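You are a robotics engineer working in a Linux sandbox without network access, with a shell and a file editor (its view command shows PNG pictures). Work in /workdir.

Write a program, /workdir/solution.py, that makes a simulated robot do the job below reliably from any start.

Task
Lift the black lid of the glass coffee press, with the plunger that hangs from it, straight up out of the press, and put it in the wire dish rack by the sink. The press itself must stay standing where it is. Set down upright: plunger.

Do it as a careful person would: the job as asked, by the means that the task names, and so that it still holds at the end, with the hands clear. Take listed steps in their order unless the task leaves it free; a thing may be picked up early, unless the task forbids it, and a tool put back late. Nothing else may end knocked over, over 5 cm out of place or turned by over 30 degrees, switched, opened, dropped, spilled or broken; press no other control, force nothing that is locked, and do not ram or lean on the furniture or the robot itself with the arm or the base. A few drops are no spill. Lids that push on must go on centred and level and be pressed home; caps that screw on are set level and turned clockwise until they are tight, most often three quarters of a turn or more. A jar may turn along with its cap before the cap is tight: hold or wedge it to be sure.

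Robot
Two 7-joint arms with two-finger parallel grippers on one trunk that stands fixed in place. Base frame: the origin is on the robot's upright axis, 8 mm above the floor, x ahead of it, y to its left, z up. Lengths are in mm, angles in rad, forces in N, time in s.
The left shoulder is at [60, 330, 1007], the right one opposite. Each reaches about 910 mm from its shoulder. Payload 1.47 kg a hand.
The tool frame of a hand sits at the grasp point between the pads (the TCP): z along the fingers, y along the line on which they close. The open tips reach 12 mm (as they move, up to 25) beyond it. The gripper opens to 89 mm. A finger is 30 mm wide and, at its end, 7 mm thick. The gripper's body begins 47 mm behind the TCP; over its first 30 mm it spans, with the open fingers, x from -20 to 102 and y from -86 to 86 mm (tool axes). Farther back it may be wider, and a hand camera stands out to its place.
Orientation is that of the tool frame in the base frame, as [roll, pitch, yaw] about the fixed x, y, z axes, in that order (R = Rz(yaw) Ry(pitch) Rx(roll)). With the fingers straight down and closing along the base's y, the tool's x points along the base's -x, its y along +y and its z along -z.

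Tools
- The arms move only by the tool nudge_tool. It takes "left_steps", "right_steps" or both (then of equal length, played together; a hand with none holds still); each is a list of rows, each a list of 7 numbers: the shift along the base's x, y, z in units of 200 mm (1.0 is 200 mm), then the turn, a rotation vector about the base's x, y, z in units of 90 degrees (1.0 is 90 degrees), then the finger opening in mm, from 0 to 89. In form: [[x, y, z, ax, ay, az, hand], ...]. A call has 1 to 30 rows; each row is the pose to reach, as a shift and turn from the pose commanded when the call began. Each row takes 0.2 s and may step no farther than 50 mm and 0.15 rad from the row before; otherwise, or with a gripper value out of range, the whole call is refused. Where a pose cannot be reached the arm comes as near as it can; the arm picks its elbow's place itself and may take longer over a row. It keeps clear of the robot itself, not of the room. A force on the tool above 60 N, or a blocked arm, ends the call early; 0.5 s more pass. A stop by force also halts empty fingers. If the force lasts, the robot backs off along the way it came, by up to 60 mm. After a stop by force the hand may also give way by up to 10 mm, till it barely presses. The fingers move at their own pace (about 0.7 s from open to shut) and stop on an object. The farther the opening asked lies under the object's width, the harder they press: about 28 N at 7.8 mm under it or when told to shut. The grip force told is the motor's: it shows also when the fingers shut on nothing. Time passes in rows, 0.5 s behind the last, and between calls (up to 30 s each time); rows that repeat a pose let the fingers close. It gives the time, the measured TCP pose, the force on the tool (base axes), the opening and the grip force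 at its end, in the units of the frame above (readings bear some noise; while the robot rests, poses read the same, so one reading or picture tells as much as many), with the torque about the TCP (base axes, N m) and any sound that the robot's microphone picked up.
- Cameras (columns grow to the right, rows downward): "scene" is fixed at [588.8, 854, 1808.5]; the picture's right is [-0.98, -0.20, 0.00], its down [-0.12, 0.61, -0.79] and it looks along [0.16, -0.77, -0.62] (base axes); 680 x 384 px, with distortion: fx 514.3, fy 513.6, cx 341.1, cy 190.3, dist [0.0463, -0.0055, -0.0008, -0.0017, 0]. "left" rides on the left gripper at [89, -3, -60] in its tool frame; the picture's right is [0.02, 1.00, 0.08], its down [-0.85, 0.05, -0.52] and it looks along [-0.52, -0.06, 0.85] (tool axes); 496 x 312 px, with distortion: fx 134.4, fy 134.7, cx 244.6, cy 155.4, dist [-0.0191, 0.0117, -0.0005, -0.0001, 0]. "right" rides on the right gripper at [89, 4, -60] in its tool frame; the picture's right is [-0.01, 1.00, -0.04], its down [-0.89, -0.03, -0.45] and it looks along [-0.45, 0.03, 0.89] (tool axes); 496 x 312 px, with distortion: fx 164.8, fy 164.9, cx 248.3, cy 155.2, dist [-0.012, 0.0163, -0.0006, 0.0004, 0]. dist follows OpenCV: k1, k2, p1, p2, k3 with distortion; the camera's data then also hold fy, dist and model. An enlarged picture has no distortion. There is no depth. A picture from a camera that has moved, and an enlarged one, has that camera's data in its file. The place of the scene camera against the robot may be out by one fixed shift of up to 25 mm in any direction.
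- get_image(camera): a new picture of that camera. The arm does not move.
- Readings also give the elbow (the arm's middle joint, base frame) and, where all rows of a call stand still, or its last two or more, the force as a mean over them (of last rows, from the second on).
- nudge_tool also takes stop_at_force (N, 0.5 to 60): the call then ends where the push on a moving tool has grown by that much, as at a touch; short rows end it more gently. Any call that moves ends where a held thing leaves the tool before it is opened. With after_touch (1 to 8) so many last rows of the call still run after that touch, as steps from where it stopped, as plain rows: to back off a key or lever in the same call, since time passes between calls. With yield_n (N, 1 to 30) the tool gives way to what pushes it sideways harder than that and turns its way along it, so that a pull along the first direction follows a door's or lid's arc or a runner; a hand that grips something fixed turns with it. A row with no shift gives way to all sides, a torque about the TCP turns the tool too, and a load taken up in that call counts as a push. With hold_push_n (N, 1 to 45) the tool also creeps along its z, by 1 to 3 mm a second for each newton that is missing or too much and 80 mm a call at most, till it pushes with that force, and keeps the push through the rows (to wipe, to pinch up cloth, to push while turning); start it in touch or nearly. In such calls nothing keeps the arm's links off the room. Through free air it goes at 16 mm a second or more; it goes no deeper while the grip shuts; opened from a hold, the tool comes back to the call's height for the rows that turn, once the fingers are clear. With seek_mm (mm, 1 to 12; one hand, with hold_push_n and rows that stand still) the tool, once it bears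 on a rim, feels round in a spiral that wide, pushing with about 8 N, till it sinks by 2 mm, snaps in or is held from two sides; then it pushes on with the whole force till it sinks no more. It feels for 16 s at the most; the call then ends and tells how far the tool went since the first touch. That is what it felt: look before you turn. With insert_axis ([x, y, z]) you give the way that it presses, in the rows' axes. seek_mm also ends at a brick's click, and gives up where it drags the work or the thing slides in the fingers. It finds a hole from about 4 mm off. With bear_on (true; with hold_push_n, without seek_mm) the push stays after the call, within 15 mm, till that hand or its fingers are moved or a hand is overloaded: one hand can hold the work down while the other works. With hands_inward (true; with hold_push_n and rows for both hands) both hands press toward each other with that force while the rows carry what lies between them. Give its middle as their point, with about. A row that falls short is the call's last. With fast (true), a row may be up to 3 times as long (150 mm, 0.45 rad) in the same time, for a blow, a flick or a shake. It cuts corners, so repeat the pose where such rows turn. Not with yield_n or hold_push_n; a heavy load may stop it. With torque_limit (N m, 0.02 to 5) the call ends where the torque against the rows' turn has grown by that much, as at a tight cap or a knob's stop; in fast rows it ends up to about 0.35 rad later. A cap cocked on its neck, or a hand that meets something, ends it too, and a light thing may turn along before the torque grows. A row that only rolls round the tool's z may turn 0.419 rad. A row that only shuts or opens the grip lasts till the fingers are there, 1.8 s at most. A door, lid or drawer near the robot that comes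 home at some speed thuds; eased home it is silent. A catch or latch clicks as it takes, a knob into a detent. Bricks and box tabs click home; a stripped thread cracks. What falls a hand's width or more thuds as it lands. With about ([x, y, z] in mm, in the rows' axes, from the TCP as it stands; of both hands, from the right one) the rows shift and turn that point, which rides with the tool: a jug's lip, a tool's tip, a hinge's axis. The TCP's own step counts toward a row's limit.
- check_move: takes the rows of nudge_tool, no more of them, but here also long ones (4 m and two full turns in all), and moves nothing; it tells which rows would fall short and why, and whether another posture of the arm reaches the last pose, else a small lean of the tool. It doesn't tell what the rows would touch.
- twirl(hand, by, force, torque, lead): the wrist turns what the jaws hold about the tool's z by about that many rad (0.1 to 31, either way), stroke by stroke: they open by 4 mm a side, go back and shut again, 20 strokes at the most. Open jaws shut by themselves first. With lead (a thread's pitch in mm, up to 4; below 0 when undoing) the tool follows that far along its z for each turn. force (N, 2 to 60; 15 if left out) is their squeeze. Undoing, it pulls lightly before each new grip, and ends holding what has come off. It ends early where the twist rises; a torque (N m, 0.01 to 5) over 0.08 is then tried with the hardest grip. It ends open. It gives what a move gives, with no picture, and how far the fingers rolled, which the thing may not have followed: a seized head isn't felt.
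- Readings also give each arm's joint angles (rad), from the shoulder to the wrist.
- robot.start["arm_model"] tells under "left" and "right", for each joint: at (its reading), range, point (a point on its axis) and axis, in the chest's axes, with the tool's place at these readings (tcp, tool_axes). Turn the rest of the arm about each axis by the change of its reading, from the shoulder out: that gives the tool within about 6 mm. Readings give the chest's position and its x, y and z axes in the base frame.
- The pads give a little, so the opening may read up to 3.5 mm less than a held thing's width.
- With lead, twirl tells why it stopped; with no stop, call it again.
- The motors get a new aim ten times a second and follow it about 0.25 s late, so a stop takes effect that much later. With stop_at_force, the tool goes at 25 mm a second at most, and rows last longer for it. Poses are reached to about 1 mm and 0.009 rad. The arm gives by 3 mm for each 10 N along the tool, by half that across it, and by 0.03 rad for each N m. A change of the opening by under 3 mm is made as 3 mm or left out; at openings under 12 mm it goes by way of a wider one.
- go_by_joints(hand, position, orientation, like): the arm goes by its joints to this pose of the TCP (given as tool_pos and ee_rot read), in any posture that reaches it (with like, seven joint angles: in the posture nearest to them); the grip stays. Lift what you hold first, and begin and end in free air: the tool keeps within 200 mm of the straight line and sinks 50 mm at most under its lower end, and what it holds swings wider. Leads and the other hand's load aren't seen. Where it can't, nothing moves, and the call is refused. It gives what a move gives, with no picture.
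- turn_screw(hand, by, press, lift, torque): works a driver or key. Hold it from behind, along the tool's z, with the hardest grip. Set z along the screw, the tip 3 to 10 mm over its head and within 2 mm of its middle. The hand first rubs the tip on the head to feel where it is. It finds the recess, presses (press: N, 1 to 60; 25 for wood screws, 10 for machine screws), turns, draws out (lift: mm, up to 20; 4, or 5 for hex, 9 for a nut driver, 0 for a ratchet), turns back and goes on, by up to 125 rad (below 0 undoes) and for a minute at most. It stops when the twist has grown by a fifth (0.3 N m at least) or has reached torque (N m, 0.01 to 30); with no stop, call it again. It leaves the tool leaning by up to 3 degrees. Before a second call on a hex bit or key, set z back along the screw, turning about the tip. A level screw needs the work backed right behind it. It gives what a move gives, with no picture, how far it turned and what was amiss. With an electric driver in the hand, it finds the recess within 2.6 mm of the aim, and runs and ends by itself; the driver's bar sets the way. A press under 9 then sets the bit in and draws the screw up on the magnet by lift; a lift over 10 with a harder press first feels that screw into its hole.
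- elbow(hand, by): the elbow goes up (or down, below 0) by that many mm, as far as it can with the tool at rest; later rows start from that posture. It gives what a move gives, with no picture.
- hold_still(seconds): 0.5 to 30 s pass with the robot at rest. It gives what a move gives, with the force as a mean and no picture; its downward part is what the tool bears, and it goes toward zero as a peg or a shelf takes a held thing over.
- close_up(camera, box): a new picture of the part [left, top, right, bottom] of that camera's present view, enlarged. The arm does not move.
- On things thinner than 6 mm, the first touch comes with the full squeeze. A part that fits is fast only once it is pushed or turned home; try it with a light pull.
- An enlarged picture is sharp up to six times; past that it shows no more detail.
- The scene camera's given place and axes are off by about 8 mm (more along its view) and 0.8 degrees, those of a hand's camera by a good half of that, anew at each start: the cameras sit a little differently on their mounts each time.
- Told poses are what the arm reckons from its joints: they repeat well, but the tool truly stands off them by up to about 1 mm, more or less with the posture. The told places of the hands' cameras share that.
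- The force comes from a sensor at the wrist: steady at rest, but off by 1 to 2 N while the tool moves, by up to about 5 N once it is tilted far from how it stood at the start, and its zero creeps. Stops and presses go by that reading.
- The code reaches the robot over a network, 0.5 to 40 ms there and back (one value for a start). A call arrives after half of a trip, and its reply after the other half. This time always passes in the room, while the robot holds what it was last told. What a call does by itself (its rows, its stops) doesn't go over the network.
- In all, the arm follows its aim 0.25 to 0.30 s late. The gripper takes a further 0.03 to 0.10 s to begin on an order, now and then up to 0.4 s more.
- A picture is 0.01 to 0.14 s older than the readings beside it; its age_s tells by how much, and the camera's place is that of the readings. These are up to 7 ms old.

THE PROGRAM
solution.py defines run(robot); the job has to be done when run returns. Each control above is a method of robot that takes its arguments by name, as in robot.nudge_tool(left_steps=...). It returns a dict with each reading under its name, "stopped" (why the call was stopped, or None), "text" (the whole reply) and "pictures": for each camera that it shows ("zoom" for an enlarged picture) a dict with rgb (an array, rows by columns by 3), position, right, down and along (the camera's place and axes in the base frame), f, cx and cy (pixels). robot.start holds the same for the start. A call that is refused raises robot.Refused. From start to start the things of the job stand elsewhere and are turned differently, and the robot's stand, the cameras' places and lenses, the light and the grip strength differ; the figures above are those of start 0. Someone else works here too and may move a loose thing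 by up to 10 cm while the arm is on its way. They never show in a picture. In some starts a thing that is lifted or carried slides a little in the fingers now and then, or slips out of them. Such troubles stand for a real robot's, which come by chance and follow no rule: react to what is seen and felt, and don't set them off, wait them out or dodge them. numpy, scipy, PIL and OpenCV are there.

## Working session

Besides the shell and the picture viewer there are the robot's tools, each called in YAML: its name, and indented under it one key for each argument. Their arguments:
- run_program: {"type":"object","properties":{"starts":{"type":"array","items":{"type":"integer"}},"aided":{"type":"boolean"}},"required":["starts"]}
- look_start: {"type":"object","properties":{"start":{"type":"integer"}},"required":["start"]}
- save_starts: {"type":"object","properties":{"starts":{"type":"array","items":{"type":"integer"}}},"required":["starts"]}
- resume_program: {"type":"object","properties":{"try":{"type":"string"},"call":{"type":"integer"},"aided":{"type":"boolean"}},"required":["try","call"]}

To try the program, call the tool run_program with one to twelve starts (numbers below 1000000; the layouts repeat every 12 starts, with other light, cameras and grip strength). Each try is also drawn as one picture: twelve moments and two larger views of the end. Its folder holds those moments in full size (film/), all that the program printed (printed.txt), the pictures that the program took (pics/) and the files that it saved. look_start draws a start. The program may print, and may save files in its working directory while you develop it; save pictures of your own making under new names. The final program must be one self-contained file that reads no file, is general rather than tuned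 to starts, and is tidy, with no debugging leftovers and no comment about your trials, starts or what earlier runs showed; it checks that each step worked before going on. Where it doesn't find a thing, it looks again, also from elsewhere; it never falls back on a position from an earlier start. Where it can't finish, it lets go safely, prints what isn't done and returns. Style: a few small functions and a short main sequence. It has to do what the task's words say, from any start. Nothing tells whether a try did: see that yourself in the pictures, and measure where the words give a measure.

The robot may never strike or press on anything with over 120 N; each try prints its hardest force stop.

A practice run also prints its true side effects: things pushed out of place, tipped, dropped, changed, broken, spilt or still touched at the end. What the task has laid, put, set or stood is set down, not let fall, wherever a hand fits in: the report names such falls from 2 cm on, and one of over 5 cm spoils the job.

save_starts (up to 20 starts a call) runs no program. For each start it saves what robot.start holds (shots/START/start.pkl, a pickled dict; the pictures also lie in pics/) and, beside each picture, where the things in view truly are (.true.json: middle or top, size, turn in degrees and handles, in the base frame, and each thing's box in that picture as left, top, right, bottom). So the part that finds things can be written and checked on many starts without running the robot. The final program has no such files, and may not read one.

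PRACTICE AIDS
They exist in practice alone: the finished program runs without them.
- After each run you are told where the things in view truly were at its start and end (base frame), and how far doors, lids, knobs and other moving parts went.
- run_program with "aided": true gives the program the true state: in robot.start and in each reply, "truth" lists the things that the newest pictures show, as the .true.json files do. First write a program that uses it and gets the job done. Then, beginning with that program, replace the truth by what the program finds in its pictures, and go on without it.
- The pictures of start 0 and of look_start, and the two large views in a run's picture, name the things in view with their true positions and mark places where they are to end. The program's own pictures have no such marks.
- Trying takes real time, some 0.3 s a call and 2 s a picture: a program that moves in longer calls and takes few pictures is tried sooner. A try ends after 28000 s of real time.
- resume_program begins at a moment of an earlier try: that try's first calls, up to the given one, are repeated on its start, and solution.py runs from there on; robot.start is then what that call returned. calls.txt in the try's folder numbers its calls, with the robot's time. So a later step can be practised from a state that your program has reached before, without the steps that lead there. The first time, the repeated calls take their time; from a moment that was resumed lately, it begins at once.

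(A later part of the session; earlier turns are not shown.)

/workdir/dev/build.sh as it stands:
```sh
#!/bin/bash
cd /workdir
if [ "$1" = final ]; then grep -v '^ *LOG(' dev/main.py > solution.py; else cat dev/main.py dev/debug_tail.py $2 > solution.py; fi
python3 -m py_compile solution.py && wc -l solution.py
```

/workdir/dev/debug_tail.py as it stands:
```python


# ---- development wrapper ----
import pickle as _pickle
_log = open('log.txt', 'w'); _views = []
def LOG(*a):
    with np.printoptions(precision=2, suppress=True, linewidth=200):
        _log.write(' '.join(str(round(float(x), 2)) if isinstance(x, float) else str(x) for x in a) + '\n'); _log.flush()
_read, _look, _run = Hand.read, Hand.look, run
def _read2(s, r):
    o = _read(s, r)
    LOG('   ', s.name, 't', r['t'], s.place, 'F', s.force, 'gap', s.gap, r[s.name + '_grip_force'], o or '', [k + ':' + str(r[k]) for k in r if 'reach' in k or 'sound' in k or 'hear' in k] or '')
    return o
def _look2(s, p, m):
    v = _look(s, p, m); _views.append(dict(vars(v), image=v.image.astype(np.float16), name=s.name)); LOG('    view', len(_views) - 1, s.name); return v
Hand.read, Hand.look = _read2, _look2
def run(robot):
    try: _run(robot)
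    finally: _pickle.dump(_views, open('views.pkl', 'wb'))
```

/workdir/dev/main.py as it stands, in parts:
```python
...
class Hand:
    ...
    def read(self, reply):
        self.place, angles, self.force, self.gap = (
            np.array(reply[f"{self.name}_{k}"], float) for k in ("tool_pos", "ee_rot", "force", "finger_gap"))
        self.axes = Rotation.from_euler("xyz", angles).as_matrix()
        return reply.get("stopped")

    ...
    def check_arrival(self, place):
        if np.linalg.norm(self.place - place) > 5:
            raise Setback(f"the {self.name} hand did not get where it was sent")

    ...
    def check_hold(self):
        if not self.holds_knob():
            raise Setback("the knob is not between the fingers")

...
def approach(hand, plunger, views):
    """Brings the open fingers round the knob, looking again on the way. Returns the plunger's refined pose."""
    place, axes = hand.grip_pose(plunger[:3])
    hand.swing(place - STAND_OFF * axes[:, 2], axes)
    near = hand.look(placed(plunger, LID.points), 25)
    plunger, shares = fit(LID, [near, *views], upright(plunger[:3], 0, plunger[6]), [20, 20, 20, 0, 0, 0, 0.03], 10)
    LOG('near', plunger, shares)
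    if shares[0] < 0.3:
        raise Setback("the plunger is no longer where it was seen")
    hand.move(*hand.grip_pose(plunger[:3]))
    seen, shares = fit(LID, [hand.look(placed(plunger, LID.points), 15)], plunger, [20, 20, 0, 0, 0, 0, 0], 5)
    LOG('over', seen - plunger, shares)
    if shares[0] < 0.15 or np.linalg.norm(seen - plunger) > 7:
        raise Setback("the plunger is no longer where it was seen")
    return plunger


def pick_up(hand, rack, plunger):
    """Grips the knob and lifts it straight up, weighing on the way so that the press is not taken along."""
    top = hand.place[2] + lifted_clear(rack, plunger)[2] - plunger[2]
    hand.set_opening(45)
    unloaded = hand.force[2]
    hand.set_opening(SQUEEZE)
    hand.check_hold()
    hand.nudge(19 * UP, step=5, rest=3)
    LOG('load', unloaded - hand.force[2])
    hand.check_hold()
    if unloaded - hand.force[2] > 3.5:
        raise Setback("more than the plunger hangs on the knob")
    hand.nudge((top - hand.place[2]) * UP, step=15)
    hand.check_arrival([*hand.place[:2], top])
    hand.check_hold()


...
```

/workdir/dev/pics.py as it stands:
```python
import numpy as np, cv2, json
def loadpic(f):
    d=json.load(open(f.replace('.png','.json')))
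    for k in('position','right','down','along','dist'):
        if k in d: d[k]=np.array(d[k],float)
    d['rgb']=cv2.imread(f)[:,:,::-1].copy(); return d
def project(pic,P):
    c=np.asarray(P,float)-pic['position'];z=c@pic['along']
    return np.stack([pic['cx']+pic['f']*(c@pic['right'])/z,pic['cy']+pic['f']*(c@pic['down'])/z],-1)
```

```bash
cd /workdir && grep -v 'view\|calib\|shares' runs/011_start2/log.txt | cut -c1-190 | head -70; cat runs/011_start2/calls.txt | cut -c1-100 | sed -n 1,200p | awk 'NR>=40 && NR<=70'; ls runs | tr '\n' ' '
```

```text
    left t 0.0 [ 346.2  182.9 1249.2] F [0. 0. 0.] gap 88.8 0.1  
    right t 0.0 [ 348.9 -177.1 1218. ] F [0. 0. 0.] gap 88.8 0.1  
    right t 2.8 [ 504.8 -420.6 1159.6] F [-0.5 -0.2  1. ] gap 88.8 0.1  
    left t 6.0 [ 505.   390.2 1060.1] F [ 0.4 -0.8 -0.4] gap 88.8 0.1  
rack [ 863.31 -179.03  853.87    0.      0.      0.03    1.  ] 0.63
lid left [ 735.31  187.51 1080.51] [ 738.91  180.9  1079.84   -0.01    0.      0.      1.01] [0.78 0.76]
spot False (np.float64(-21.383725053355093), array([ 827.39, -248.27, 1070.61]))
    right t 14.2 [ 646.7  112.2 1091.2] F [-0.5 -0.3  1. ] gap 88.8 0.0  
near [ 737.03  179.48 1080.12    0.      0.      0.      1.01] [0.6  0.78 0.77]
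    right t 16.1 [ 732.2  174.9 1069.9] F [-0.6 -0.4  1.1] gap 88.8 0.1  
over [-0.83 -0.68  0.    0.    0.    0.    0.  ] [0.77]
    right t 17.7 [ 731.9  174.8 1070. ] F [-0.8 -0.3  1. ] gap 44.8 0.0  
    right t 19.3 [ 731.9  174.8 1070.2] F [-0.7 -0.4  1.1] gap 29.6 28.4  
    right t 21.2 [ 731.9  175.1 1089.2] F [-0.5 -0.4 -0.7] gap 29.6 28.1  
load 1.7
    right t 22.4 [ 731.6  175.1 1140.4] F [-0.7 -0.4  1.2] gap 14.8 0.0 stopped in row 4 (right hand): the held thing left the tool; the commanded pose is now the measured one 
    right t 24.1 [ 731.7  175.3 1140.7] F [-0.3 -0.2  0.9] gap 88.4 0.1  
    right t 25.9 [ 645.2  109.7 1161.8] F [-0.5 -0.3  0.8] gap 88.4 0.2  
    right t 28.4 [ 504.8 -420.1 1159.7] F [-0.5 -0.5  1.2] gap 88.4 0.1  
rack [ 863.18 -178.24  854.65    0.      0.      0.03    1.  ] 0.65
lid left [ 735.31  187.51 1081.29] [ 739.81  180.78 1080.07   -0.      0.      0.      1.01] [0.74 0.76]
spot False (np.float64(-21.411208766793965), array([ 827.4 , -247.55, 1071.42]))
    right t 36.3 [ 648.4  112.2 1092.3] F [-0.7 -0.4  1.2] gap 88.4 0.1  
near [ 737.06  178.88 1080.86    0.      0.      0.      1.01] [0.64 0.75 0.76]
    right t 38.2 [ 731.   174.2 1070.5] F [-0.5 -0.5  1. ] gap 88.4 0.1  
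over [-0.01 -0.34  0.    0.    0.    0.    0.  ] [0.78]
    right t 39.9 [ 731.1  174.  1070.2] F [-0.6 -0.4  1. ] gap 44.8 0.1  
    right t 41.2 [ 731.   174.  1070.2] F [-0.6 -0.2  1. ] gap 29.6 27.6  
    right t 43.1 [ 731.7  174.2 1089.4] F [-0.4 -0.4 -0.8] gap 29.6 27.7  
load 1.8
    right t 46.1 [ 731.3  174.3 1243.8] F [-0.6 -0.3 -0.9] gap 29.6 28.0  
    right t 48.4 [ 765.5   21.1 1243.8] F [-0.5 -0.3 -0.6] gap 29.6 27.6  
    right t 51.5 [ 820.5 -248.3 1183. ] F [-0.4 -0.4  0.7] gap 14.8 0.0 stopped in row 13 (right hand): the held thing left the tool; the commanded pose is now the measured one ['heard:thud'
    right t 53.6 [ 820.5 -248.8 1183.1] F [-0.4 -0.7  0.7] gap 88.8 0.1  
    right t 55.4 [ 713.2 -260.7 1204.7] F [-0.2 -0.7  1. ] gap 88.8 0.0  
    right t 57.8 [ 504.6 -419.3 1159.7] F [-0.5 -0.6  0.8] gap 88.8 0.0  
rack [ 863.39 -179.25  855.36    0.      0.      0.03    1.  ] 0.64
lid left [ 702.56  135.73 1056.73] [ 736.63   93.02 1049.18    0.01   -0.03    0.      1.02] [0.31 0.22]
lid left [ 621.35   93.55 1056.84] [ 628.05   74.77 1050.11    0.03    0.01    0.      1.07] [0.28 0.16]
lid right [ 780.29 -312.52 1094.34] [ 830.06 -290.34 1067.18    0.05    0.02    0.      1.04] [0.28 0.11]
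lid right [ 732.16 -314.03 1099.23] [ 735.89 -311.73 1092.79   -0.02   -0.02    0.      1.03] [0.27 0.08]
    right t 65.4 [ 525.2 -370.  1200.5] F [-0.5 -0.5  0.8] gap 88.8 0.1  
    left t 66.5 [ 524.9  440.1 1099.9] F [ 0.4 -0.4 -0.4] gap 88.8 0.1  
lid left [ 602.15  297.28 1095.15] [ 613.92  281.11 1087.3     0.03    0.01    0.      1.05] [0.35 0.06]
lid left [ 668.84  233.24 1096.34] [ 664.78  233.62 1095.26   -0.01   -0.03    0.      0.95] [0.32 0.21]
lid right [ 809.87 -270.81 1073.19] [ 825.82 -261.14 1055.01    0.01    0.02    0.      1.01] [0.29 0.17]
lid right [ 768.58 -303.89 1122.73] [ 750.98 -313.21 1128.35    0.06    0.06    0.      0.97] [0.35 0.05]
    right t 70.1 [ 524.7 -469.8 1144.4] F [-0.6 -0.5  1.2] gap 88.8 0.1  
    left t 71.6 [ 525.   339.9 1044.9] F [ 0.2 -0.9 -0.1] gap 88.8 0.1  
lid left [ 671.42  211.42 1048.04] [ 674.62  154.18 1024.85    0.02   -0.03    0.      1.05] [0.35 0.37]
lid left [ 597.18  274.72 1063.66] [ 615.79  267.34 1051.78    0.02   -0.08    0.      1.11] [0.36 0.06]
lid right [ 818.76 -310.38 1073.98] [ 849.72 -292.78 1052.22    0.06    0.      0.      1.05] [0.32 0.24]
lid right [ 845.57 -264.8  1032.7 ] [ 856.55 -286.04 1047.9     0.     -0.01    0.      1.07] [0.28 0.16]
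    right t 76.0 [ 514.9 -331.5 1180.4] F [-0.2 -0.7  1. ] gap 88.8 0.0  
    left t 77.7 [ 514.9  480.3 1080. ] F [ 0.1 -0.8 -0.1] gap 88.8 0.1  
lid left [ 600.26  347.08 1079.33] [ 614.07  342.45 1046.9     0.05   -0.01    0.      1.02] [0.38 0.04]
lid left [ 669.37  247.41 1080.18] [ 650.58  242.83 1086.6     0.05    0.02    0.      0.92] [0.42 0.21]
lid right [ 800.46    7.36 1056.02] [ 807.94   29.49 1039.26   -0.07    0.02    0.      1.02] [0.25 0.33]
lid right [ 741.49  -51.46 1096.21] [ 736.46  -59.28 1101.09   -0.01    0.01    0.      1.04] [0.27 0.13]
    right t 82.5 [ 515.8 -509.5 1179.9] F [-0.3 -1.1  1. ] gap 88.8 0.1  
    left t 84.3 [ 514.7  299.9 1080.2] F [ 0.1 -1.  -0.3] gap 88.8 0.2  
lid left [ 660.95  127.51 1087.58] [ 641.1   152.51 1102.12   -0.02    0.02    0.      0.91] [0.4  0.19]
lid left [ 741.32   33.61 1056.88] [ 711.67   58.97 1038.13   -0.01   -0.05    0.      0.97] [0.42 0.18]
lid right [ 824.52 -318.31 1079.38] [ 831.77 -314.91 1074.55    0.05    0.03    0.      1.04] [0.33 0.13]
lid right [ 754.34 -346.84 1099.46] [ 779.8  -324.65 1073.68    0.03   -0.01    0.      1.03] [0.3  0.14]
40 51.5 s nudge_tool
41 53.6 s nudge_tool
42 55.4 s nudge_tool
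43 57.8 s go_by_joints
44 57.8 s close_up
45 57.9 s close_up
46 60.8 s close_up
47 60.8 s close_up
48 61.8 s close_up
49 62.6 s close_up
50 62.7 s close_up
51 62.9 s close_up
52 62.9 s close_up
53 63.1 s close_up
54 63.9 s close_up
55 63.9 s close_up
56 64.0 s close_up
57 64.1 s close_up
58 65.4 s go_by_joints
59 65.4 s close_up
60 66.5 s go_by_joints
61 66.5 s close_up
62 66.6 s close_up
63 67.4 s close_up
64 67.5 s close_up
65 67.6 s close_up
66 67.7 s close_up
67 67.8 s close_up
68 68.5 s close_up
69 68.6 s close_up
70 68.7 s close_up
002_start11 002_start3 002_start7 003_start7 004_start7 005_start0 005_start1 005_start10 005_start11 005_start19 005_start2 005_start3 005_start4 005_start5 005_start6 005_start8 005_start9 006_start1 007_start9 008_start24 008_start25 008_start26 008_start27 008_start28 008_start29 008_start30 008_start31 008_start32 008_start33 008_start34 008_start35 009_start36 009_start37 010_start38 010_start39 010_start40 010_start41 010_start42 010_start43 010_start44 010_start45 010_start46 010_start47 010_start48 010_start49 011_start100 011_start101 011_start102 011_start103 011_start104 011_start105 011_start106 011_start107 011_start108 011_start109 011_start2 011_start3 
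```

```bash
cd /workdir && cat dev/off.py; sed -n 1,80p dev/kin.py
```

```text
import sys,pickle,glob,time,re;sys.path.insert(0,'dev')
import main; from main import *; from mont import mont; from kin import truth
main.LOG=lambda *a:None
np.set_printoptions(precision=1,suppress=True,linewidth=200)
def views(d):
    out=[]
    for e in pickle.load(open(d+'/views.pkl','rb')):
        v=View.__new__(View);v.__dict__.update(e);v.image=v.image.astype(np.float32);out.append(v)
    return out
def poses(d):
    T=truth(int(d.split('start')[1])%12);r=T['dish rack'];p=T['plunger']
    return upright(np.r_[r['centre'][:2],r['foot_top_z'][0]],np.radians(r['yaw'])),upright(np.r_[p['centre'][:2],p['foot_top_z'][1]],0,p['size'][2]/190)
def rerr(x,t): return np.r_[x[:3]-t[:3],(np.degrees(x[5]-t[5])+180)%360-180]
def overlay(v,model,poses,k=1.0):
    g=np.exp(v.image)-8;g=np.clip(g/np.percentile(g,98),0,1)**.7*255
    im=cv2.cvtColor(cv2.resize(g.astype(np.uint8),None,fx=k,fy=k,interpolation=cv2.INTER_CUBIC),cv2.COLOR_GRAY2BGR)
    for pose,c in zip(poses,[(0,0,255),(0,255,0),(255,128,0)]):
        P,N=model.lines(v,pose)
        for u in v.project(placed(pose,P)): cv2.circle(im,tuple(((u+.5)*k-.5).round().astype(int).tolist()),1,c,-1)
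    return im
def dirs(*a): return sorted([x for k in a for x in glob.glob(f'runs/{k}_*')],key=lambda d:int(d.split('start')[1]))
def logged(d,key):
    return [np.array([float(x) for x in re.findall(r'-?\d+\.?\d*',l)]) for l in open(d+'/log.txt') if l.startswith(key)]
from pics import loadpic
def fingerviews(d):
    """{hand:[view at start, composite view]} in the tool frame"""
    Z=sorted(glob.glob(d+'/pics/*_zoom.png'))[:4];P=[loadpic(z) for z in Z];out={}
    for h,(a,b) in(('left',(0,3)),('right',(1,2))):
        pl,hd,dp=POSTS[h];R=aim(hd,dp);pos=logged(d,'    '+h+' t')[1][1:4];p=P[b]
        eye=(p['position']-pos)@R;ax=np.array([p[k] for k in('right','down','along')])@R
        out[h]=[View({**p,'rgb':rgb},eye,ax,np.zeros(3)) for rgb in(P[a]['rgb'],np.maximum(P[a]['rgb'],p['rgb']))]
    return out
def calib(v): return fit(FINGERS,[v],upright(np.zeros(3)),[6,6,6,0,0,0,0],18)
def recal(d):
    V=views(d);F=fingerviews(d);C={h:calib(F[h][1])[0][:3] for h in F}
    for v in V:
        f=F[v.name][1];v.R=v.axes.T@f.axes;v.eye=v.tool+v.R@(f.eye-C[v.name])
    return V
import numpy as np, pickle, json
from scipy.spatial.transform import Rotation as Rot
from scipy.optimize import least_squares
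def load(s): return pickle.load(open(f'/workdir/shots/{s}/start.pkl','rb'))
def truth(s): return {t['name']:t for t in json.load(open(f'/workdir/shots/{s}/pics/000_scene.true.json'))['things']}
class Arm:
    def __init__(s,start,hand):
        m=start['arm_model'][hand]; s.q0=np.array(m['at']); s.rng=np.array(m['range'])
        c=np.array(start['chest position'])
        s.p=np.array(m['point'])+c; s.a=np.array(m['axis']); s.a/=np.linalg.norm(s.a,axis=1)[:,None]
        s.tcp=np.array(m['tcp'])+c; s.R=np.array(m['tool_axes']).T
    def fk(s,q,pts=False):
        R=np.eye(3);t=np.zeros(3);P=[]
        for i in range(7):
            P.append(R@s.p[i]+t)
            Ri=Rot.from_rotvec(s.a[i]*(q[i]-s.q0[i])).as_matrix()
            t=t+R@(s.p[i]-Ri@s.p[i]); R=R@Ri
        if pts: return np.array(P)
        return R@s.tcp+t,R@s.R
    def ik(s,p,R,q=None):
        q=s.q0 if q is None else q
        def f(x):
            a,b=s.fk(x); return np.r_[a-p,300*Rot.from_matrix(b@R.T).as_rotvec(),0.3*(x-q)]
        r=least_squares(f,np.clip(q,s.rng[:,0]+1e-3,s.rng[:,1]-1e-3),bounds=s.rng.T)
        return r.x,np.linalg.norm(r.fun[:6])
def aim(head,dip):
    z=np.array([np.cos(head)*np.cos(dip),np.sin(head)*np.cos(dip),-np.sin(dip)])
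    y=np.array([np.sin(head),-np.cos(head),0]); return np.c_[np.cross(y,z),y,z]
if __name__=='__main__':
    st=load(0); A=Arm(st,'left')
    print([np.linalg.norm(A.p[i]-A.p[j]).round(1) for i,j in((1,3),(3,4),(4,6))], A.R.T@(A.p[4]-A.tcp))
    for dip in (0,10,17,25,35,45,60,90):
      out=[]
      for z in (1070,1250):
        q=np.array([0,0.5,0,1.8,0,0.3,0]);best=0
        for r in range(600,930,4):
            q,e=A.ik(np.array([60+r,330,z]),aim(0,np.radians(dip)),q)
            if e<0.5: best=r;qb=q
        out.append((z,best,qb.round(2),A.fk(qb,True)[[3,4],2].round()))
      print(dip,out)
    for s in range(12):
        T=truth(s);k=np.array(T['plunger']['handles'][0]);r=T['dish rack'];y=np.radians(r['yaw'])
        Rz=np.array([[np.cos(y),-np.sin(y)],[np.sin(y),np.cos(y)]])
        sp=np.array([r['centre'][:2]+Rz@[u,-55] for u in np.linspace(-100,100,21)])
        print(s,r['yaw'],'knob L/R',[np.linalg.norm(k[:2]-[60,sy]).round() for sy in(330,-330)],'flat L/R',[np.linalg.norm(sp-[60,sy],axis=1).min().round() for sy in(330,-330)],'centre',[np.linalg.norm(np.array(r['centre'][:2])-[60,sy]).round() for sy in(330,-330)])
```

```bash
cd /workdir && for d in runs/008_* runs/009_* runs/010_* runs/011_*; do echo -n "$(basename $d | sed 's/.*start//'):"; grep '^lower' $d/log.txt | awk '{printf "%s ", $NF}'; echo -n " | "; done; echo; python3 dev/rep.py 011 | cut -c1-260 | head -3
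```

```text
24: | 25: | 26: | 27: | 28: | 29: | 30: | 31: | 32: | 33: | 34: | 35: | 36:5.44  | 37:-0.21  | 38:-1.19  | 39:10.83  | 40:3.21  | 41:6.04  | 42:-12.96  | 43:3.61  | 44:4.57  | 45:-1.03  | 46:10.24  | 47:7.39  | 48:1.7  | 49:4.82  | 100:3.17  | 101:7.91  | 102:6.4  | 103:3.45  | 104:3.89  | 105:0.17  | 106:2.15  | 107:3.61  | 108:3.16  | 109:2.9 7.71  | 2: | 3:5.79  | 
2(2) R 1,1,1 (63) L(78,76) N 0,0,0 (60) O -1,-1 (77) W 1.7 R 1,2,2 (65) L(74,76) N 0,0,1 (64) O 0,0 (78) W 1.8 R 1,1,2 (64) L(31,22) L(28,16) L(28,11) L(27,8) L(35,6) L(32,21) L(29,17) L(35,5) L(35,37) L(36,6) L(32,24) L(28,16) L(38,4) L(42,21) L(25,33) L(27,1
3(3) R -1,2,-1 (77) L(86,77) N -4,0,3 (55) O 8,5 (33) R -1,1,-2 (78) L(86,74) N -4,0,2 (58) O 8,5 (33) R -1,1,-2 (77) L(86,75) N -4,0,2 (58) O 8,5 (29) R -4,0,0 (75) L(85,77) N -4,0,3 (58) O 3,0 (54) W 1.0 H 1 0.2d (51) R2 0,3,0 (64) D 6 R -1,2,-2 (74) L(79,90
100(4) R 0,3,1 (74) L(88,66) N -3,0,3 (51) O 1,-1 (57) W 1.3 H -2 0.6d (51) R2 0,2,1 (63) D 3 R 0,3,1 (70) L(84,83) c 73
```

```bash
cd /workdir && python3 - <<'E'
s=open('dev/main.py').read()
s=s.replace("np.linalg.norm(seen - plunger) > 7:","np.linalg.norm(seen - plunger) > 13:")
s=s.replace("""    hand.check_arrival([*hand.place[:2], top])
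    hand.check_hold()
""","""    hand.check_hold()
    hand.check_arrival([*hand.place[:2], top])
""")
open('dev/main.py','w').write(s)
E
dev/build.sh
```

```text
633 solution.py
```

run_program:
  starts: [200,201,202,203,204,205,206,207,208,209,210,211]

```text
start 200: the program ran to its end; ended at 51 s after 38 calls; force stops 0; side effects: none; picture: runs/012_start200/film.png
truly, at the start (base frame, mm): plunger middle [711.0, 224.0, 982.0], turned -101.0 degrees; dish rack middle [818.0, -231.0, 911.0], turned -175.0 degrees; coffee press middle [706.0, 200.0, 948.0], turned -101.0 degrees
truly, at the end (base frame, mm): plunger middle [787.0, -169.0, 974.0], turned -128.0 degrees; dish rack middle [818.0, -231.0, 911.0], turned -175.0 degrees; coffee press middle [706.0, 200.0, 948.0], turned -101.0 degrees; cooker back right knob middle [540.0, 358.0, 805.0], turned to 180.0 degrees (shut 180.0, open 0.0); cooker back left knob middle [546.0, 450.0, 805.0], turned to 180.0 degrees (shut 180.0, open 0.0); cooker front right knob middle [534.0, 267.0, 805.0], turned to 180.0 degrees (shut 180.0, open 0.0); cooker front left knob middle [551.0, 541.0, 805.0], turned to 180.0 degrees (shut 180.0, open 0.0); cooker oven dial middle [529.0, 176.0, 805.0], turned to -0.0 degrees (shut 0.0, open 260.0)
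truly, parts that move: cooker back right knob turns from 180 (shut) to 0 (open) degrees: 180 at the start, 180 to 180 on the way, 180 at the end; cooker back left knob turns from 180 (shut) to 0 (open) degrees: 180 at the start, 180 to 180 on the way, 180 at the end; cooker front right knob turns from 180 (shut) to 0 (open) degrees: 180 at the start, 180 to 180 on the way, 180 at the end; cooker front left knob turns from 180 (shut) to 0 (open) degrees: 180 at the start, 180 to 180 on the way, 180 at the end; cooker oven dial turns from 0 (shut) to 260 (open) degrees: -0 at the start, -0 to -0 on the way, -0 at the end
Done: the plunger stands upright in the dish rack.

start 201: the program ran to its end; ended at 52 s after 38 calls; force stops 0; side effects: none; picture: runs/012_start201/film.png
truly, at the start (base frame, mm): plunger middle [704.0, 201.0, 989.0], turned -96.0 degrees; dish rack middle [722.0, -253.0, 913.0], turned 176.0 degrees; coffee press middle [701.0, 176.0, 954.0], turned -96.0 degrees
truly, at the end (base frame, mm): plunger middle [698.0, -182.0, 980.0], turned -123.0 degrees; dish rack middle [722.0, -253.0, 913.0], turned 176.0 degrees; coffee press middle [701.0, 176.0, 954.0], turned -96.0 degrees; cooker back left knob middle [527.0, 430.0, 807.0], turned to 180.0 degrees (shut 180.0, open 0.0); cooker back right knob middle [523.0, 338.0, 807.0], turned to 180.0 degrees (shut 180.0, open 0.0); cooker front left knob middle [531.0, 521.0, 807.0], turned to 180.0 degrees (shut 180.0, open 0.0); cooker front right knob middle [519.0, 247.0, 807.0], turned to 180.0 degrees (shut 180.0, open 0.0); cooker oven dial middle [514.0, 156.0, 807.0], turned to -0.0 degrees (shut 0.0, open 260.0)
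truly, parts that move: cooker back left knob turns from 180 (shut) to 0 (open) degrees: 180 at the start, 180 to 180 on the way, 180 at the end; cooker back right knob turns from 180 (shut) to 0 (open) degrees: 180 at the start, 180 to 180 on the way, 180 at the end; cooker front left knob turns from 180 (shut) to 0 (open) degrees: 180 at the start, 180 to 180 on the way, 180 at the end; cooker front right knob turns from 180 (shut) to 0 (open) degrees: 180 at the start, 180 to 180 on the way, 180 at the end; cooker oven dial turns from 0 (shut) to 260 (open) degrees: -0 at the start, -0 to -0 on the way, -0 at the end
Done: the plunger stands upright in the dish rack.

start 202: the program ran to its end; ended at 49 s after 38 calls; force stops 0; side effects: none; picture: runs/012_start202/film.png
truly, at the start (base frame, mm): plunger middle [724.0, 223.0, 998.0], turned -92.0 degrees; dish rack middle [853.0, -192.0, 920.0], turned -154.0 degrees; coffee press middle [723.0, 196.0, 962.0], turned -92.0 degrees
truly, at the end (base frame, mm): plunger middle [808.0, -135.0, 989.0], turned -115.0 degrees; dish rack middle [853.0, -192.0, 920.0], turned -154.0 degrees; coffee press middle [723.0, 196.0, 962.0], turned -92.0 degrees; cooker back left knob middle [535.0, 411.0, 814.0], turned to 180.0 degrees (shut 180.0, open 0.0); cooker back right knob middle [541.0, 320.0, 814.0], turned to 180.0 degrees (shut 180.0, open 0.0); cooker front left knob middle [529.0, 502.0, 814.0], turned to 180.0 degrees (shut 180.0, open 0.0); cooker front right knob middle [547.0, 229.0, 814.0], turned to 180.0 degrees (shut 180.0, open 0.0); cooker oven dial middle [553.0, 138.0, 814.0], turned to 0.0 degrees (shut 0.0, open 260.0); pot lid middle [894.0, 485.0, 900.0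], turned 143.0 degrees
truly, parts that move: cooker back left knob turns from 180 (shut) to 0 (open) degrees: 180 at the start, 180 to 180 on the way, 180 at the end; cooker back right knob turns from 180 (shut) to 0 (open) degrees: 180 at the start, 180 to 180 on the way, 180 at the end; cooker front left knob turns from 180 (shut) to 0 (open) degrees: 180 at the start, 180 to 180 on the way, 180 at the end; cooker front right knob turns from 180 (shut) to 0 (open) degrees: 180 at the start, 180 to 180 on the way, 180 at the end; cooker oven dial turns from 0 (shut) to 260 (open) degrees: 0 at the start, 0 to 0 on the way, 0 at the end
Done: the plunger stands upright in the dish rack.

start 203: the program ran to its end; ended at 51 s after 38 calls; force stops 0; side effects: none; picture: runs/012_start203/film.png
truly, at the start (base frame, mm): plunger middle [754.0, 283.0, 991.0], turned -96.0 degrees; dish rack middle [855.0, -82.0, 911.0], turned -11.0 degrees; coffee press middle [751.0, 256.0, 954.0], turned -96.0 degrees
truly, at the end (base frame, mm): plunger middle [813.0, -143.0, 981.0], turned -124.0 degrees; dish rack middle [855.0, -82.0, 911.0], turned -11.0 degrees; coffee press middle [751.0, 253.0, 954.0], turned -96.0 degrees; cooker back right knob middle [550.0, 414.0, 805.0], turned to 180.0 degrees (shut 180.0, open 0.0); cooker front right knob middle [558.0, 323.0, 805.0], turned to 180.0 degrees (shut 180.0, open 0.0); cooker back left knob middle [542.0, 505.0, 805.0], turned to 180.0 degrees (shut 180.0, open 0.0); cooker oven dial middle [567.0, 232.0, 805.0], turned to -0.0 degrees (shut 0.0, open 260.0); cooker front left knob middle [534.0, 596.0, 805.0], turned to 180.0 degrees (shut 180.0, open 0.0)
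truly, parts that move: cooker back right knob turns from 180 (shut) to 0 (open) degrees: 180 at the start, 180 to 180 on the way, 180 at the end; cooker front right knob turns from 180 (shut) to 0 (open) degrees: 180 at the start, 180 to 180 on the way, 180 at the end; cooker back left knob turns from 180 (shut) to 0 (open) degrees: 180 at the start, 180 to 180 on the way, 180 at the end; cooker oven dial turns from 0 (shut) to 260 (open) degrees: -0 at the start, -0 to -0 on the way, -0 at the end; cooker front left knob turns from 180 (shut) to 0 (open) degrees: 180 at the start, 180 to 180 on the way, 180 at the end
Done: the plunger stands upright in the dish rack.

start 204: the program ran to its end; ended at 54 s after 38 calls; force stops 0; side effects: none; picture: runs/012_start204/film.png
truly, at the start (base frame, mm): plunger middle [749.0, 195.0, 977.0], turned -99.0 degrees; dish rack middle [869.0, -185.0, 905.0], turned -13.0 degrees; coffee press middle [745.0, 170.0, 943.0], turned -99.0 degrees
truly, at the end (base frame, mm): plunger middle [754.0, -227.0, 969.0], turned -121.0 degrees; dish rack middle [869.0, -185.0, 905.0], turned -13.0 degrees; coffee press middle [745.0, 169.0, 943.0], turned -99.0 degrees; cooker back left knob middle [551.0, 416.0, 799.0], turned to 180.0 degrees (shut 180.0, open 0.0); cooker back right knob middle [554.0, 324.0, 799.0], turned to 180.0 degrees (shut 180.0, open 0.0); cooker front left knob middle [548.0, 507.0, 799.0], turned to 180.0 degrees (shut 180.0, open 0.0); cooker front right knob middle [557.0, 233.0, 799.0], turned to 180.0 degrees (shut 180.0, open 0.0); cooker oven dial middle [560.0, 142.0, 799.0], turned to -0.0 degrees (shut 0.0, open 260.0)
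truly, parts that move: cooker back left knob turns from 180 (shut) to 0 (open) degrees: 180 at the start, 180 to 180 on the way, 180 at the end; cooker back right knob turns from 180 (shut) to 0 (open) degrees: 180 at the start, 180 to 180 on the way, 180 at the end; cooker front left knob turns from 180 (shut) to 0 (open) degrees: 180 at the start, 180 to 180 on the way, 180 at the end; cooker front right knob turns from 180 (shut) to 0 (open) degrees: 180 at the start, 180 to 180 on the way, 180 at the end; cooker oven dial turns from 0 (shut) to 260 (open) degrees: -0 at the start, -0 to -0 on the way, -0 at the end
Done: the plunger stands upright in the dish rack.

start 205: the program ran to its end; ended at 82 s after 63 calls; force stops 0; side effects: none; picture: runs/012_start205/film.png
truly, at the start (base frame, mm): plunger middle [726.0, 233.0, 984.0], turned -105.0 degrees; dish rack middle [871.0, -155.0, 907.0], turned 26.0 degrees; coffee press middle [719.0, 208.0, 948.0], turned -105.0 degrees
truly, at the end (base frame, mm): plunger middle [869.0, -237.0, 974.0], turned -136.0 degrees; dish rack middle [871.0, -155.0, 907.0], turned 26.0 degrees; coffee press middle [719.0, 208.0, 948.0], turned -103.0 degrees; cooker back left knob middle [536.0, 433.0, 801.0], turned to 180.0 degrees (shut 180.0, open 0.0); cooker back right knob middle [543.0, 342.0, 801.0], turned to 180.0 degrees (shut 180.0, open 0.0); cooker front left knob middle [530.0, 524.0, 801.0], turned to 180.0 degrees (shut 180.0, open 0.0); cooker front right knob middle [549.0, 250.0, 801.0], turned to 180.0 degrees (shut 180.0, open 0.0); cooker oven dial middle [555.0, 159.0, 801.0], turned to -0.0 degrees (shut 0.0, open 260.0)
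truly, parts that move: cooker back left knob turns from 180 (shut) to 0 (open) degrees: 180 at the start, 180 to 180 on the way, 180 at the end; cooker back right knob turns from 180 (shut) to 0 (open) degrees: 180 at the start, 180 to 180 on the way, 180 at the end; cooker front left knob turns from 180 (shut) to 0 (open) degrees: 180 at the start, 180 to 180 on the way, 180 at the end; cooker front right knob turns from 180 (shut) to 0 (open) degrees: 180 at the start, 180 to 180 on the way, 180 at the end; cooker oven dial turns from 0 (shut) to 260 (open) degrees: -0 at the start, -0 to -0 on the way, -0 at the end; galley sink tap spout turns from 0 (shut) to 60 (open) degrees: 0 at the start, 0 to 0 on the way, 0 at the end
Done: the plunger stands upright in the dish rack.

start 206: the program ran to its end; ended at 49 s after 38 calls; force stops 0; side effects: none; picture: runs/012_start206/film.png
truly, at the start (base frame, mm): plunger middle [737.0, 179.0, 983.0], turned -106.0 degrees; dish rack middle [862.0, -180.0, 908.0], turned 1.0 degrees; coffee press middle [730.0, 154.0, 948.0], turned -106.0 degrees
truly, at the end (base frame, mm): plunger middle [830.0, -251.0, 974.0], turned -137.0 degrees; dish rack middle [862.0, -180.0, 908.0], turned 1.0 degrees; coffee press middle [730.0, 154.0, 948.0], turned -106.0 degrees; cooker back left knob middle [541.0, 415.0, 802.0], turned to 180.0 degrees (shut 180.0, open 0.0); cooker back right knob middle [542.0, 324.0, 802.0], turned to 180.0 degrees (shut 180.0, open 0.0); cooker front left knob middle [539.0, 507.0, 802.0], turned to 180.0 degrees (shut 180.0, open 0.0); cooker front right knob middle [544.0, 233.0, 802.0], turned to 180.0 degrees (shut 180.0, open 0.0); cooker oven dial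 middle [546.0, 142.0, 802.0], turned to -0.0 degrees (shut 0.0, open 260.0)
truly, parts that move: cooker back left knob turns from 180 (shut) to 0 (open) degrees: 180 at the start, 180 to 180 on the way, 180 at the end; cooker back right knob turns from 180 (shut) to 0 (open) degrees: 180 at the start, 180 to 180 on the way, 180 at the end; cooker front left knob turns from 180 (shut) to 0 (open) degrees: 180 at the start, 180 to 180 on the way, 180 at the end; cooker front right knob turns from 180 (shut) to 0 (open) degrees: 180 at the start, 180 to 180 on the way, 180 at the end; cooker oven dial turns from 0 (shut) to 260 (open) degrees: -0 at the start, -0 to -0 on the way, -0 at the end; galley sink tap spout turns from 0 (shut) to 60 (open) degrees: 0 at the start, 0 to 0 on the way, 0 at the end
Done: the plunger stands upright in the dish rack.

start 207: the program ran to its end; ended at 50 s after 38 calls; force stops 0; side effects: none; picture: runs/012_start207/film.png
truly, at the start (base frame, mm): plunger middle [739.0, 308.0, 987.0], turned -100.0 degrees; dish rack middle [887.0, -80.0, 911.0], turned 97.0 degrees; coffee press middle [734.0, 282.0, 951.0], turned -100.0 degrees
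truly, at the end (base frame, mm): plunger middle [812.0, 33.0, 978.0], turned -119.0 degrees; dish rack middle [887.0, -80.0, 911.0], turned 97.0 degrees; coffee press middle [734.0, 282.0, 951.0], turned -100.0 degrees; cooker back right knob middle [536.0, 424.0, 805.0], turned to 180.0 degrees (shut 180.0, open 0.0); cooker front right knob middle [546.0, 333.0, 805.0], turned to 180.0 degrees (shut 180.0, open 0.0); cooker back left knob middle [527.0, 515.0, 805.0], turned to 180.0 degrees (shut 180.0, open 0.0); cooker oven dial middle [555.0, 242.0, 805.0], turned to -0.0 degrees (shut 0.0, open 260.0); cooker front left knob middle [518.0, 605.0, 805.0], turned to 180.0 degrees (shut 180.0, open 0.0)
truly, parts that move: cooker back right knob turns from 180 (shut) to 0 (open) degrees: 180 at the start, 180 to 180 on the way, 180 at the end; cooker front right knob turns from 180 (shut) to 0 (open) degrees: 180 at the start, 180 to 180 on the way, 180 at the end; cooker back left knob turns from 180 (shut) to 0 (open) degrees: 180 at the start, 180 to 180 on the way, 180 at the end; cooker oven dial turns from 0 (shut) to 260 (open) degrees: -0 at the start, -0 to -0 on the way, -0 at the end; cooker front left knob turns from 180 (shut) to 0 (open) degrees: 180 at the start, 180 to 180 on the way, 180 at the end
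Done: the plunger stands upright in the dish rack.

start 208: the program ran to its end; ended at 53 s after 38 calls; force stops 0; side effects: none; picture: runs/012_start208/film.png
truly, at the start (base frame, mm): plunger middle [739.0, 218.0, 1001.0], turned -90.0 degrees; dish rack middle [816.0, -192.0, 920.0], turned -174.0 degrees; coffee press middle [739.0, 191.0, 964.0], turned -90.0 degrees
truly, at the end (base frame, mm): plunger middle [779.0, -126.0, 991.0], turned -113.0 degrees; dish rack middle [816.0, -192.0, 920.0], turned -174.0 degrees; coffee press middle [739.0, 191.0, 964.0], turned -90.0 degrees; cooker back left knob middle [542.0, 421.0, 814.0], turned to 180.0 degrees (shut 180.0, open 0.0); cooker back right knob middle [542.0, 330.0, 814.0], turned to 180.0 degrees (shut 180.0, open 0.0); cooker front left knob middle [542.0, 512.0, 814.0], turned to 180.0 degrees (shut 180.0, open 0.0); cooker front right knob middle [543.0, 239.0, 814.0], turned to 180.0 degrees (shut 180.0, open 0.0); cooker oven dial middle [543.0, 147.0, 814.0], turned to -0.0 degrees (shut 0.0, open 260.0)
truly, parts that move: cooker back left knob turns from 180 (shut) to 0 (open) degrees: 180 at the start, 180 to 180 on the way, 180 at the end; cooker back right knob turns from 180 (shut) to 0 (open) degrees: 180 at the start, 180 to 180 on the way, 180 at the end; cooker front left knob turns from 180 (shut) to 0 (open) degrees: 180 at the start, 180 to 180 on the way, 180 at the end; cooker front right knob turns from 180 (shut) to 0 (open) degrees: 180 at the start, 180 to 180 on the way, 180 at the end; cooker oven dial turns from 0 (shut) to 260 (open) degrees: -0 at the start, -0 to -0 on the way, -0 at the end
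Done: the plunger stands upright in the dish rack.

start 209: the program ran to its end; ended at 52 s after 38 calls; force stops 0; side effects: none; picture: runs/012_start209/film.png
truly, at the start (base frame, mm): plunger middle [758.0, 256.0, 983.0], turned -81.0 degrees; dish rack middle [895.0, -201.0, 909.0], turned 107.0 degrees; coffee press middle [762.0, 231.0, 948.0], turned -81.0 degrees
truly, at the end (base frame, mm): plunger middle [818.0, -96.0, 974.0], turned -105.0 degrees; dish rack middle [895.0, -201.0, 909.0], turned 107.0 degrees; coffee press middle [762.0, 231.0, 948.0], turned -81.0 degrees; cooker back right knob middle [567.0, 349.0, 803.0], turned to 180.0 degrees (shut 180.0, open 0.0); cooker back left knob middle [562.0, 440.0, 803.0], turned to 180.0 degrees (shut 180.0, open 0.0); cooker front right knob middle [572.0, 258.0, 803.0], turned to 180.0 degrees (shut 180.0, open 0.0); cooker front left knob middle [557.0, 531.0, 803.0], turned to 180.0 degrees (shut 180.0, open 0.0); cooker oven dial middle [577.0, 166.0, 803.0], turned to 0.0 degrees (shut 0.0, open 260.0)
truly, parts that move: cooker back right knob turns from 180 (shut) to 0 (open) degrees: 180 at the start, 180 to 180 on the way, 180 at the end; cooker back left knob turns from 180 (shut) to 0 (open) degrees: 180 at the start, 180 to 180 on the way, 180 at the end; cooker front right knob turns from 180 (shut) to 0 (open) degrees: 180 at the start, 180 to 180 on the way, 180 at the end; cooker front left knob turns from 180 (shut) to 0 (open) degrees: 180 at the start, 180 to 180 on the way, 180 at the end; cooker oven dial turns from 0 (shut) to 260 (open) degrees: 0 at the start, 0 to 0 on the way, 0 at the end
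Done: the plunger stands upright in the dish rack.

start 210: the program ran to its end; ended at 51 s after 38 calls; force stops 0; side effects: none; picture: runs/012_start210/film.png
truly, at the start (base frame, mm): plunger middle [689.0, 256.0, 989.0], turned -93.0 degrees; dish rack middle [787.0, -179.0, 913.0], turned 22.0 degrees; coffee press middle [688.0, 230.0, 953.0], turned -93.0 degrees
truly, at the end (base frame, mm): plunger middle [709.0, -280.0, 980.0], turned -129.0 degrees; dish rack middle [787.0, -179.0, 913.0], turned 22.0 degrees; coffee press middle [688.0, 230.0, 954.0], turned -93.0 degrees; cooker back right knob middle [507.0, 368.0, 807.0], turned to 180.0 degrees (shut 180.0, open 0.0); cooker back left knob middle [507.0, 459.0, 807.0], turned to 180.0 degrees (shut 180.0, open 0.0); cooker front right knob middle [507.0, 277.0, 807.0], turned to 180.0 degrees (shut 180.0, open 0.0); cooker front left knob middle [508.0, 550.0, 807.0], turned to 180.0 degrees (shut 180.0, open 0.0); cooker oven dial middle [506.0, 185.0, 807.0], turned to -0.0 degrees (shut 0.0, open 260.0)
truly, parts that move: cooker back right knob turns from 180 (shut) to 0 (open) degrees: 180 at the start, 180 to 180 on the way, 180 at the end; cooker back left knob turns from 180 (shut) to 0 (open) degrees: 180 at the start, 180 to 180 on the way, 180 at the end; cooker front right knob turns from 180 (shut) to 0 (open) degrees: 180 at the start, 180 to 180 on the way, 180 at the end; cooker front left knob turns from 180 (shut) to 0 (open) degrees: 180 at the start, 180 to 180 on the way, 180 at the end; cooker oven dial turns from 0 (shut) to 260 (open) degrees: -0 at the start, -0 to -0 on the way, -0 at the end; galley sink tap spout turns from 0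 (shut) to 60 (open) degrees: 0 at the start, 0 to 0 on the way, 0 at the end
Done: the plunger stands upright in the dish rack.

start 211: the program ran to its end; ended at 50 s after 38 calls; force stops 0; side effects: none; picture: runs/012_start211/film.png
truly, at the start (base frame, mm): plunger middle [732.0, 176.0, 988.0], turned -86.0 degrees; dish rack middle [765.0, -210.0, 916.0], turned 91.0 degrees; coffee press middle [733.0, 151.0, 954.0], turned -86.0 degrees
truly, at the end (base frame, mm): plunger middle [832.0, -119.0, 980.0], turned -104.0 degrees; dish rack middle [765.0, -210.0, 916.0], turned 91.0 degrees; coffee press middle [734.0, 151.0, 954.0], turned -86.0 degrees; cooker back left knob middle [561.0, 415.0, 810.0], turned to 180.0 degrees (shut 180.0, open 0.0); cooker back right knob middle [558.0, 323.0, 810.0], turned to 180.0 degrees (shut 180.0, open 0.0); cooker front left knob middle [565.0, 506.0, 810.0], turned to 180.0 degrees (shut 180.0, open 0.0); cooker front right knob middle [555.0, 232.0, 810.0], turned to 180.0 degrees (shut 180.0, open 0.0); cooker oven dial middle [551.0, 141.0, 810.0], turned to -0.0 degrees (shut 0.0, open 260.0)
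truly, parts that move: cooker back left knob turns from 180 (shut) to 0 (open) degrees: 180 at the start, 180 to 180 on the way, 180 at the end; cooker back right knob turns from 180 (shut) to 0 (open) degrees: 180 at the start, 180 to 180 on the way, 180 at the end; cooker front left knob turns from 180 (shut) to 0 (open) degrees: 180 at the start, 180 to 180 on the way, 180 at the end; cooker front right knob turns from 180 (shut) to 0 (open) degrees: 180 at the start, 180 to 180 on the way, 180 at the end; cooker oven dial turns from 0 (shut) to 260 (open) degrees: -0 at the start, -0 to -0 on the way, -0 at the end
Done: the plunger stands upright in the dish rack.
```

```bash
cd /workdir && python3 dev/rep.py 012 | cut -c1-250; grep -h 'left the\|heard' runs/012_*/log.txt | head
```

```text
200(8) R 0,-1,1 (74) L(90,86) N -1,0,1 (59) O 0,0 (75) W 2.0 H 3 0.1d (47) R2 0,0,0 (53) D 3 R 0,-1,1 (71) L(95,91) c 72
201(9) R 1,1,-1 (78) L(84,88) N -2,1,2 (51) O 1,-1 (72) W 0.6 H 1 -0.7d (46) R2 0,3,3 (71) D 0 R 0,1,0 (75) L(70,81) c 67
202(10) R 0,2,-1 (69) L(88,73) N -1,-1,1 (53) O 0,0 (67) W 2.0 H 5 -0.2d (50) R2 0,4,0 (68) D 1 R -1,2,-1 (69) L(91,85) c 74
203(11) R -3,0,-2 (79) L(89,80) N -2,-1,1 (70) O 1,0 (54) W 2.0 H -1 0.3d (50) R2 2,-1,-6 (65) D 7 R -4,-1,-2 (74) L(98,88) c 79
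204(0) R 0,0,0 (77) L(84,89) N -2,0,3 (59) O 1,-1 (68) W 1.9 H -15 -2.3d (70) R2 1,-1,-3 (64) D 20 R -1,0,0 (70) L(98,88) c 70
205(1) R 2,-1,4 (68) L(90,79) N -1,1,3 (55) O 0,0 (74) W 2.3 H 2 -0.5d (50) R2 4,0,1 (57) D 0 R 3,-1,4 (64) L(98,84) N 103,-358,68 (99) O -1,1 (83) W 2.5 H 5 -0.4d (53) R2 2,-4,4 (61) D -4 R 2,1,3 (67) L(99,93) c 73
206(2) R 0,0,2 (68) L(84,74) N -2,-1,0 (58) O 1,1 (78) W 2.1 H 0 0.9d (50) R2 0,-1,1 (56) D -1 R -30,0,3 (58) L(100,93) c 75
207(3) R -5,-1,-3 (73) L(91,77) N -2,1,0 (66) O 1,0 (52) W 1.3 H -1 -0.1d (47) R2 -2,1,-2 (66) D 4 R -1,0,-2 (79) L(81,95) c 87
208(4) R 2,1,0 (71) L(81,54) N 0,0,0 (65) O -1,-1 (58) W 0.6 H -13 -0.7d (73) R2 0,2,0 (58) D 16 R 1,0,0 (68) L(86,79) c 68
209(5) R -3,2,-1 (79) L(89,75) N -3,0,1 (55) O 2,0 (63) W 1.1 H -4 -0.4d (46) R2 -2,1,-1 (71) D 7 R -3,2,-2 (76) L(84,84) c 82
210(6) R 0,-2,1 (74) L(85,80) N 0,0,1 (56) O 0,0 (64) W 1.8 H 0 -0.0d (46) R2 1,-4,0 (61) D 0 R -1,-3,1 (67) L(97,88) c 71
211(7) R 1,0,-1 (81) L(87,91) N -1,0,0 (53) O 1,0 (72) W 1.9 H 3 0.1d (50) R2 -1,0,-2 (63) D 1 R 0,0,-1 (79) L(88,97) c 79
R [-1.5 -0.1  0.1] [6.1 1.2 1.9]
N [  6.7 -27.5   6.2] [27.8 95.5 17.8]
R2 [ 0.4  0.  -0.4] [1.6 2.3 2.6]
```

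```bash
cd /workdir && sed -n '/^over/,/^rack \[/p' runs/012_start204/log.txt | cut -c1-170; sed -n '20,34p' runs/012_start204/calls.txt | tr '\n' ';'; ls runs/005_start2 runs/002_start3; sed -n 1,60p runs/005_start2/printed.txt | cut -c1-200 | head -40
```

```text
over [ 1.15 -0.88  0.    0.    0.    0.    0.  ] [0.68]
    left t 21.1 [ 740.3  195.2 1065.1] F [ 1.3 -1.  -0.6] gap 44.7 0.1  
    left t 22.4 [ 740.3  195.3 1065.2] F [ 1.3 -1.  -0.3] gap 29.1 27.9  
    left t 24.4 [ 741.2  195.5 1083.4] F [ 1.2 -1.  -2.5] gap 29.1 27.8  
load 1.9
    left t 27.3 [ 741.   195.8 1237.2] F [ 1.7 -1.  -3.2] gap 29.1 27.9  
    left t 29.6 [ 746.1   38.9 1237. ] F [ 1.1 -0.9 -2.9] gap 29.1 27.6  
    left t 33.3 [ 753.5 -220.9 1174.6] F [ 1.3 -0.4 -3. ] gap 28.9 28.4  
    view 8 right
hang [ -2.11   2.69 -15.02  -0.06  -0.01   0.     0.  ] -2.31 [0.7]
    view 9 right
    view 10 right
    view 11 left
shares [0.73 0.49] [0.54 0.39] [0.59 0.37] [0.59 0.4 ] [0.51 0.38] [0.73 0.49]
rack again [ 869.98 -185.63  846.67    0.      0.      6.06    1.  ] 0.64
spot False (np.float64(-17.445458517462814), array([ 760.23, -226.39, 1060.04]))
    left t 36.3 [ 755.  -223.1 1170.6] F [ 0.8 -0.7 -2.8] gap 28.9 28.3  
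    left t 41.6 [ 754.2 -222.4 1070.2] F [ 0.9 -0.4 -1.2] gap 28.9 27.6 stopped in row 24 (left hand): the force on the tool changed by as much as was asked; the commande
lower stopped in row 24 (left hand): the force on the tool changed by as much as was asked; the commanded pose now lies on the row's line, as far along as the tool got 20
    left t 44.0 [ 754.2 -222.2 1069.5] F [ 0.9 -0.7 -1.2] gap 88.9 0.1  
    left t 45.7 [ 671.5 -155.7 1096. ] F [ 0.7 -0.3 -1.1] gap 88.9 0.1  
    left t 48.8 [ 504.8  389.9 1059.9] F [ 1.5 -0.9 -0.7] gap 88.9 0.1  
calib left [-3.76 -2.76  6.01] [0.72]
    view 12 right
    view 13 right
    view 14 left
shares [0.67 0.73] [0.53 0.6 ] [0.54 0.63] [0.39 0.56] [0.39 0.41]
rack [ 868.39 -185.35  850.12    0.      0.      6.06    1.  ] 0.7
20 27.3 s nudge_tool;21 29.6 s nudge_tool;22 33.3 s nudge_tool;23 33.3 s close_up;24 33.5 s close_up;25 34.1 s close_up;26 34.2 s close_up;27 36.3 s nudge_tool;28 41.6 s nudge_tool;29 44.0 s nudge_tool;30 45.7 s nudge_tool;31 48.8 s go_by_joints;32 48.9 s close_up;33 48.9 s close_up;34 52.1 s close_up;runs/002_start3:
calls.txt
film
film.png
pics
printed.txt
solution.py

runs/005_start2:
calls.txt
film
film.png
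log.txt
pics
printed.txt
solution.py
```

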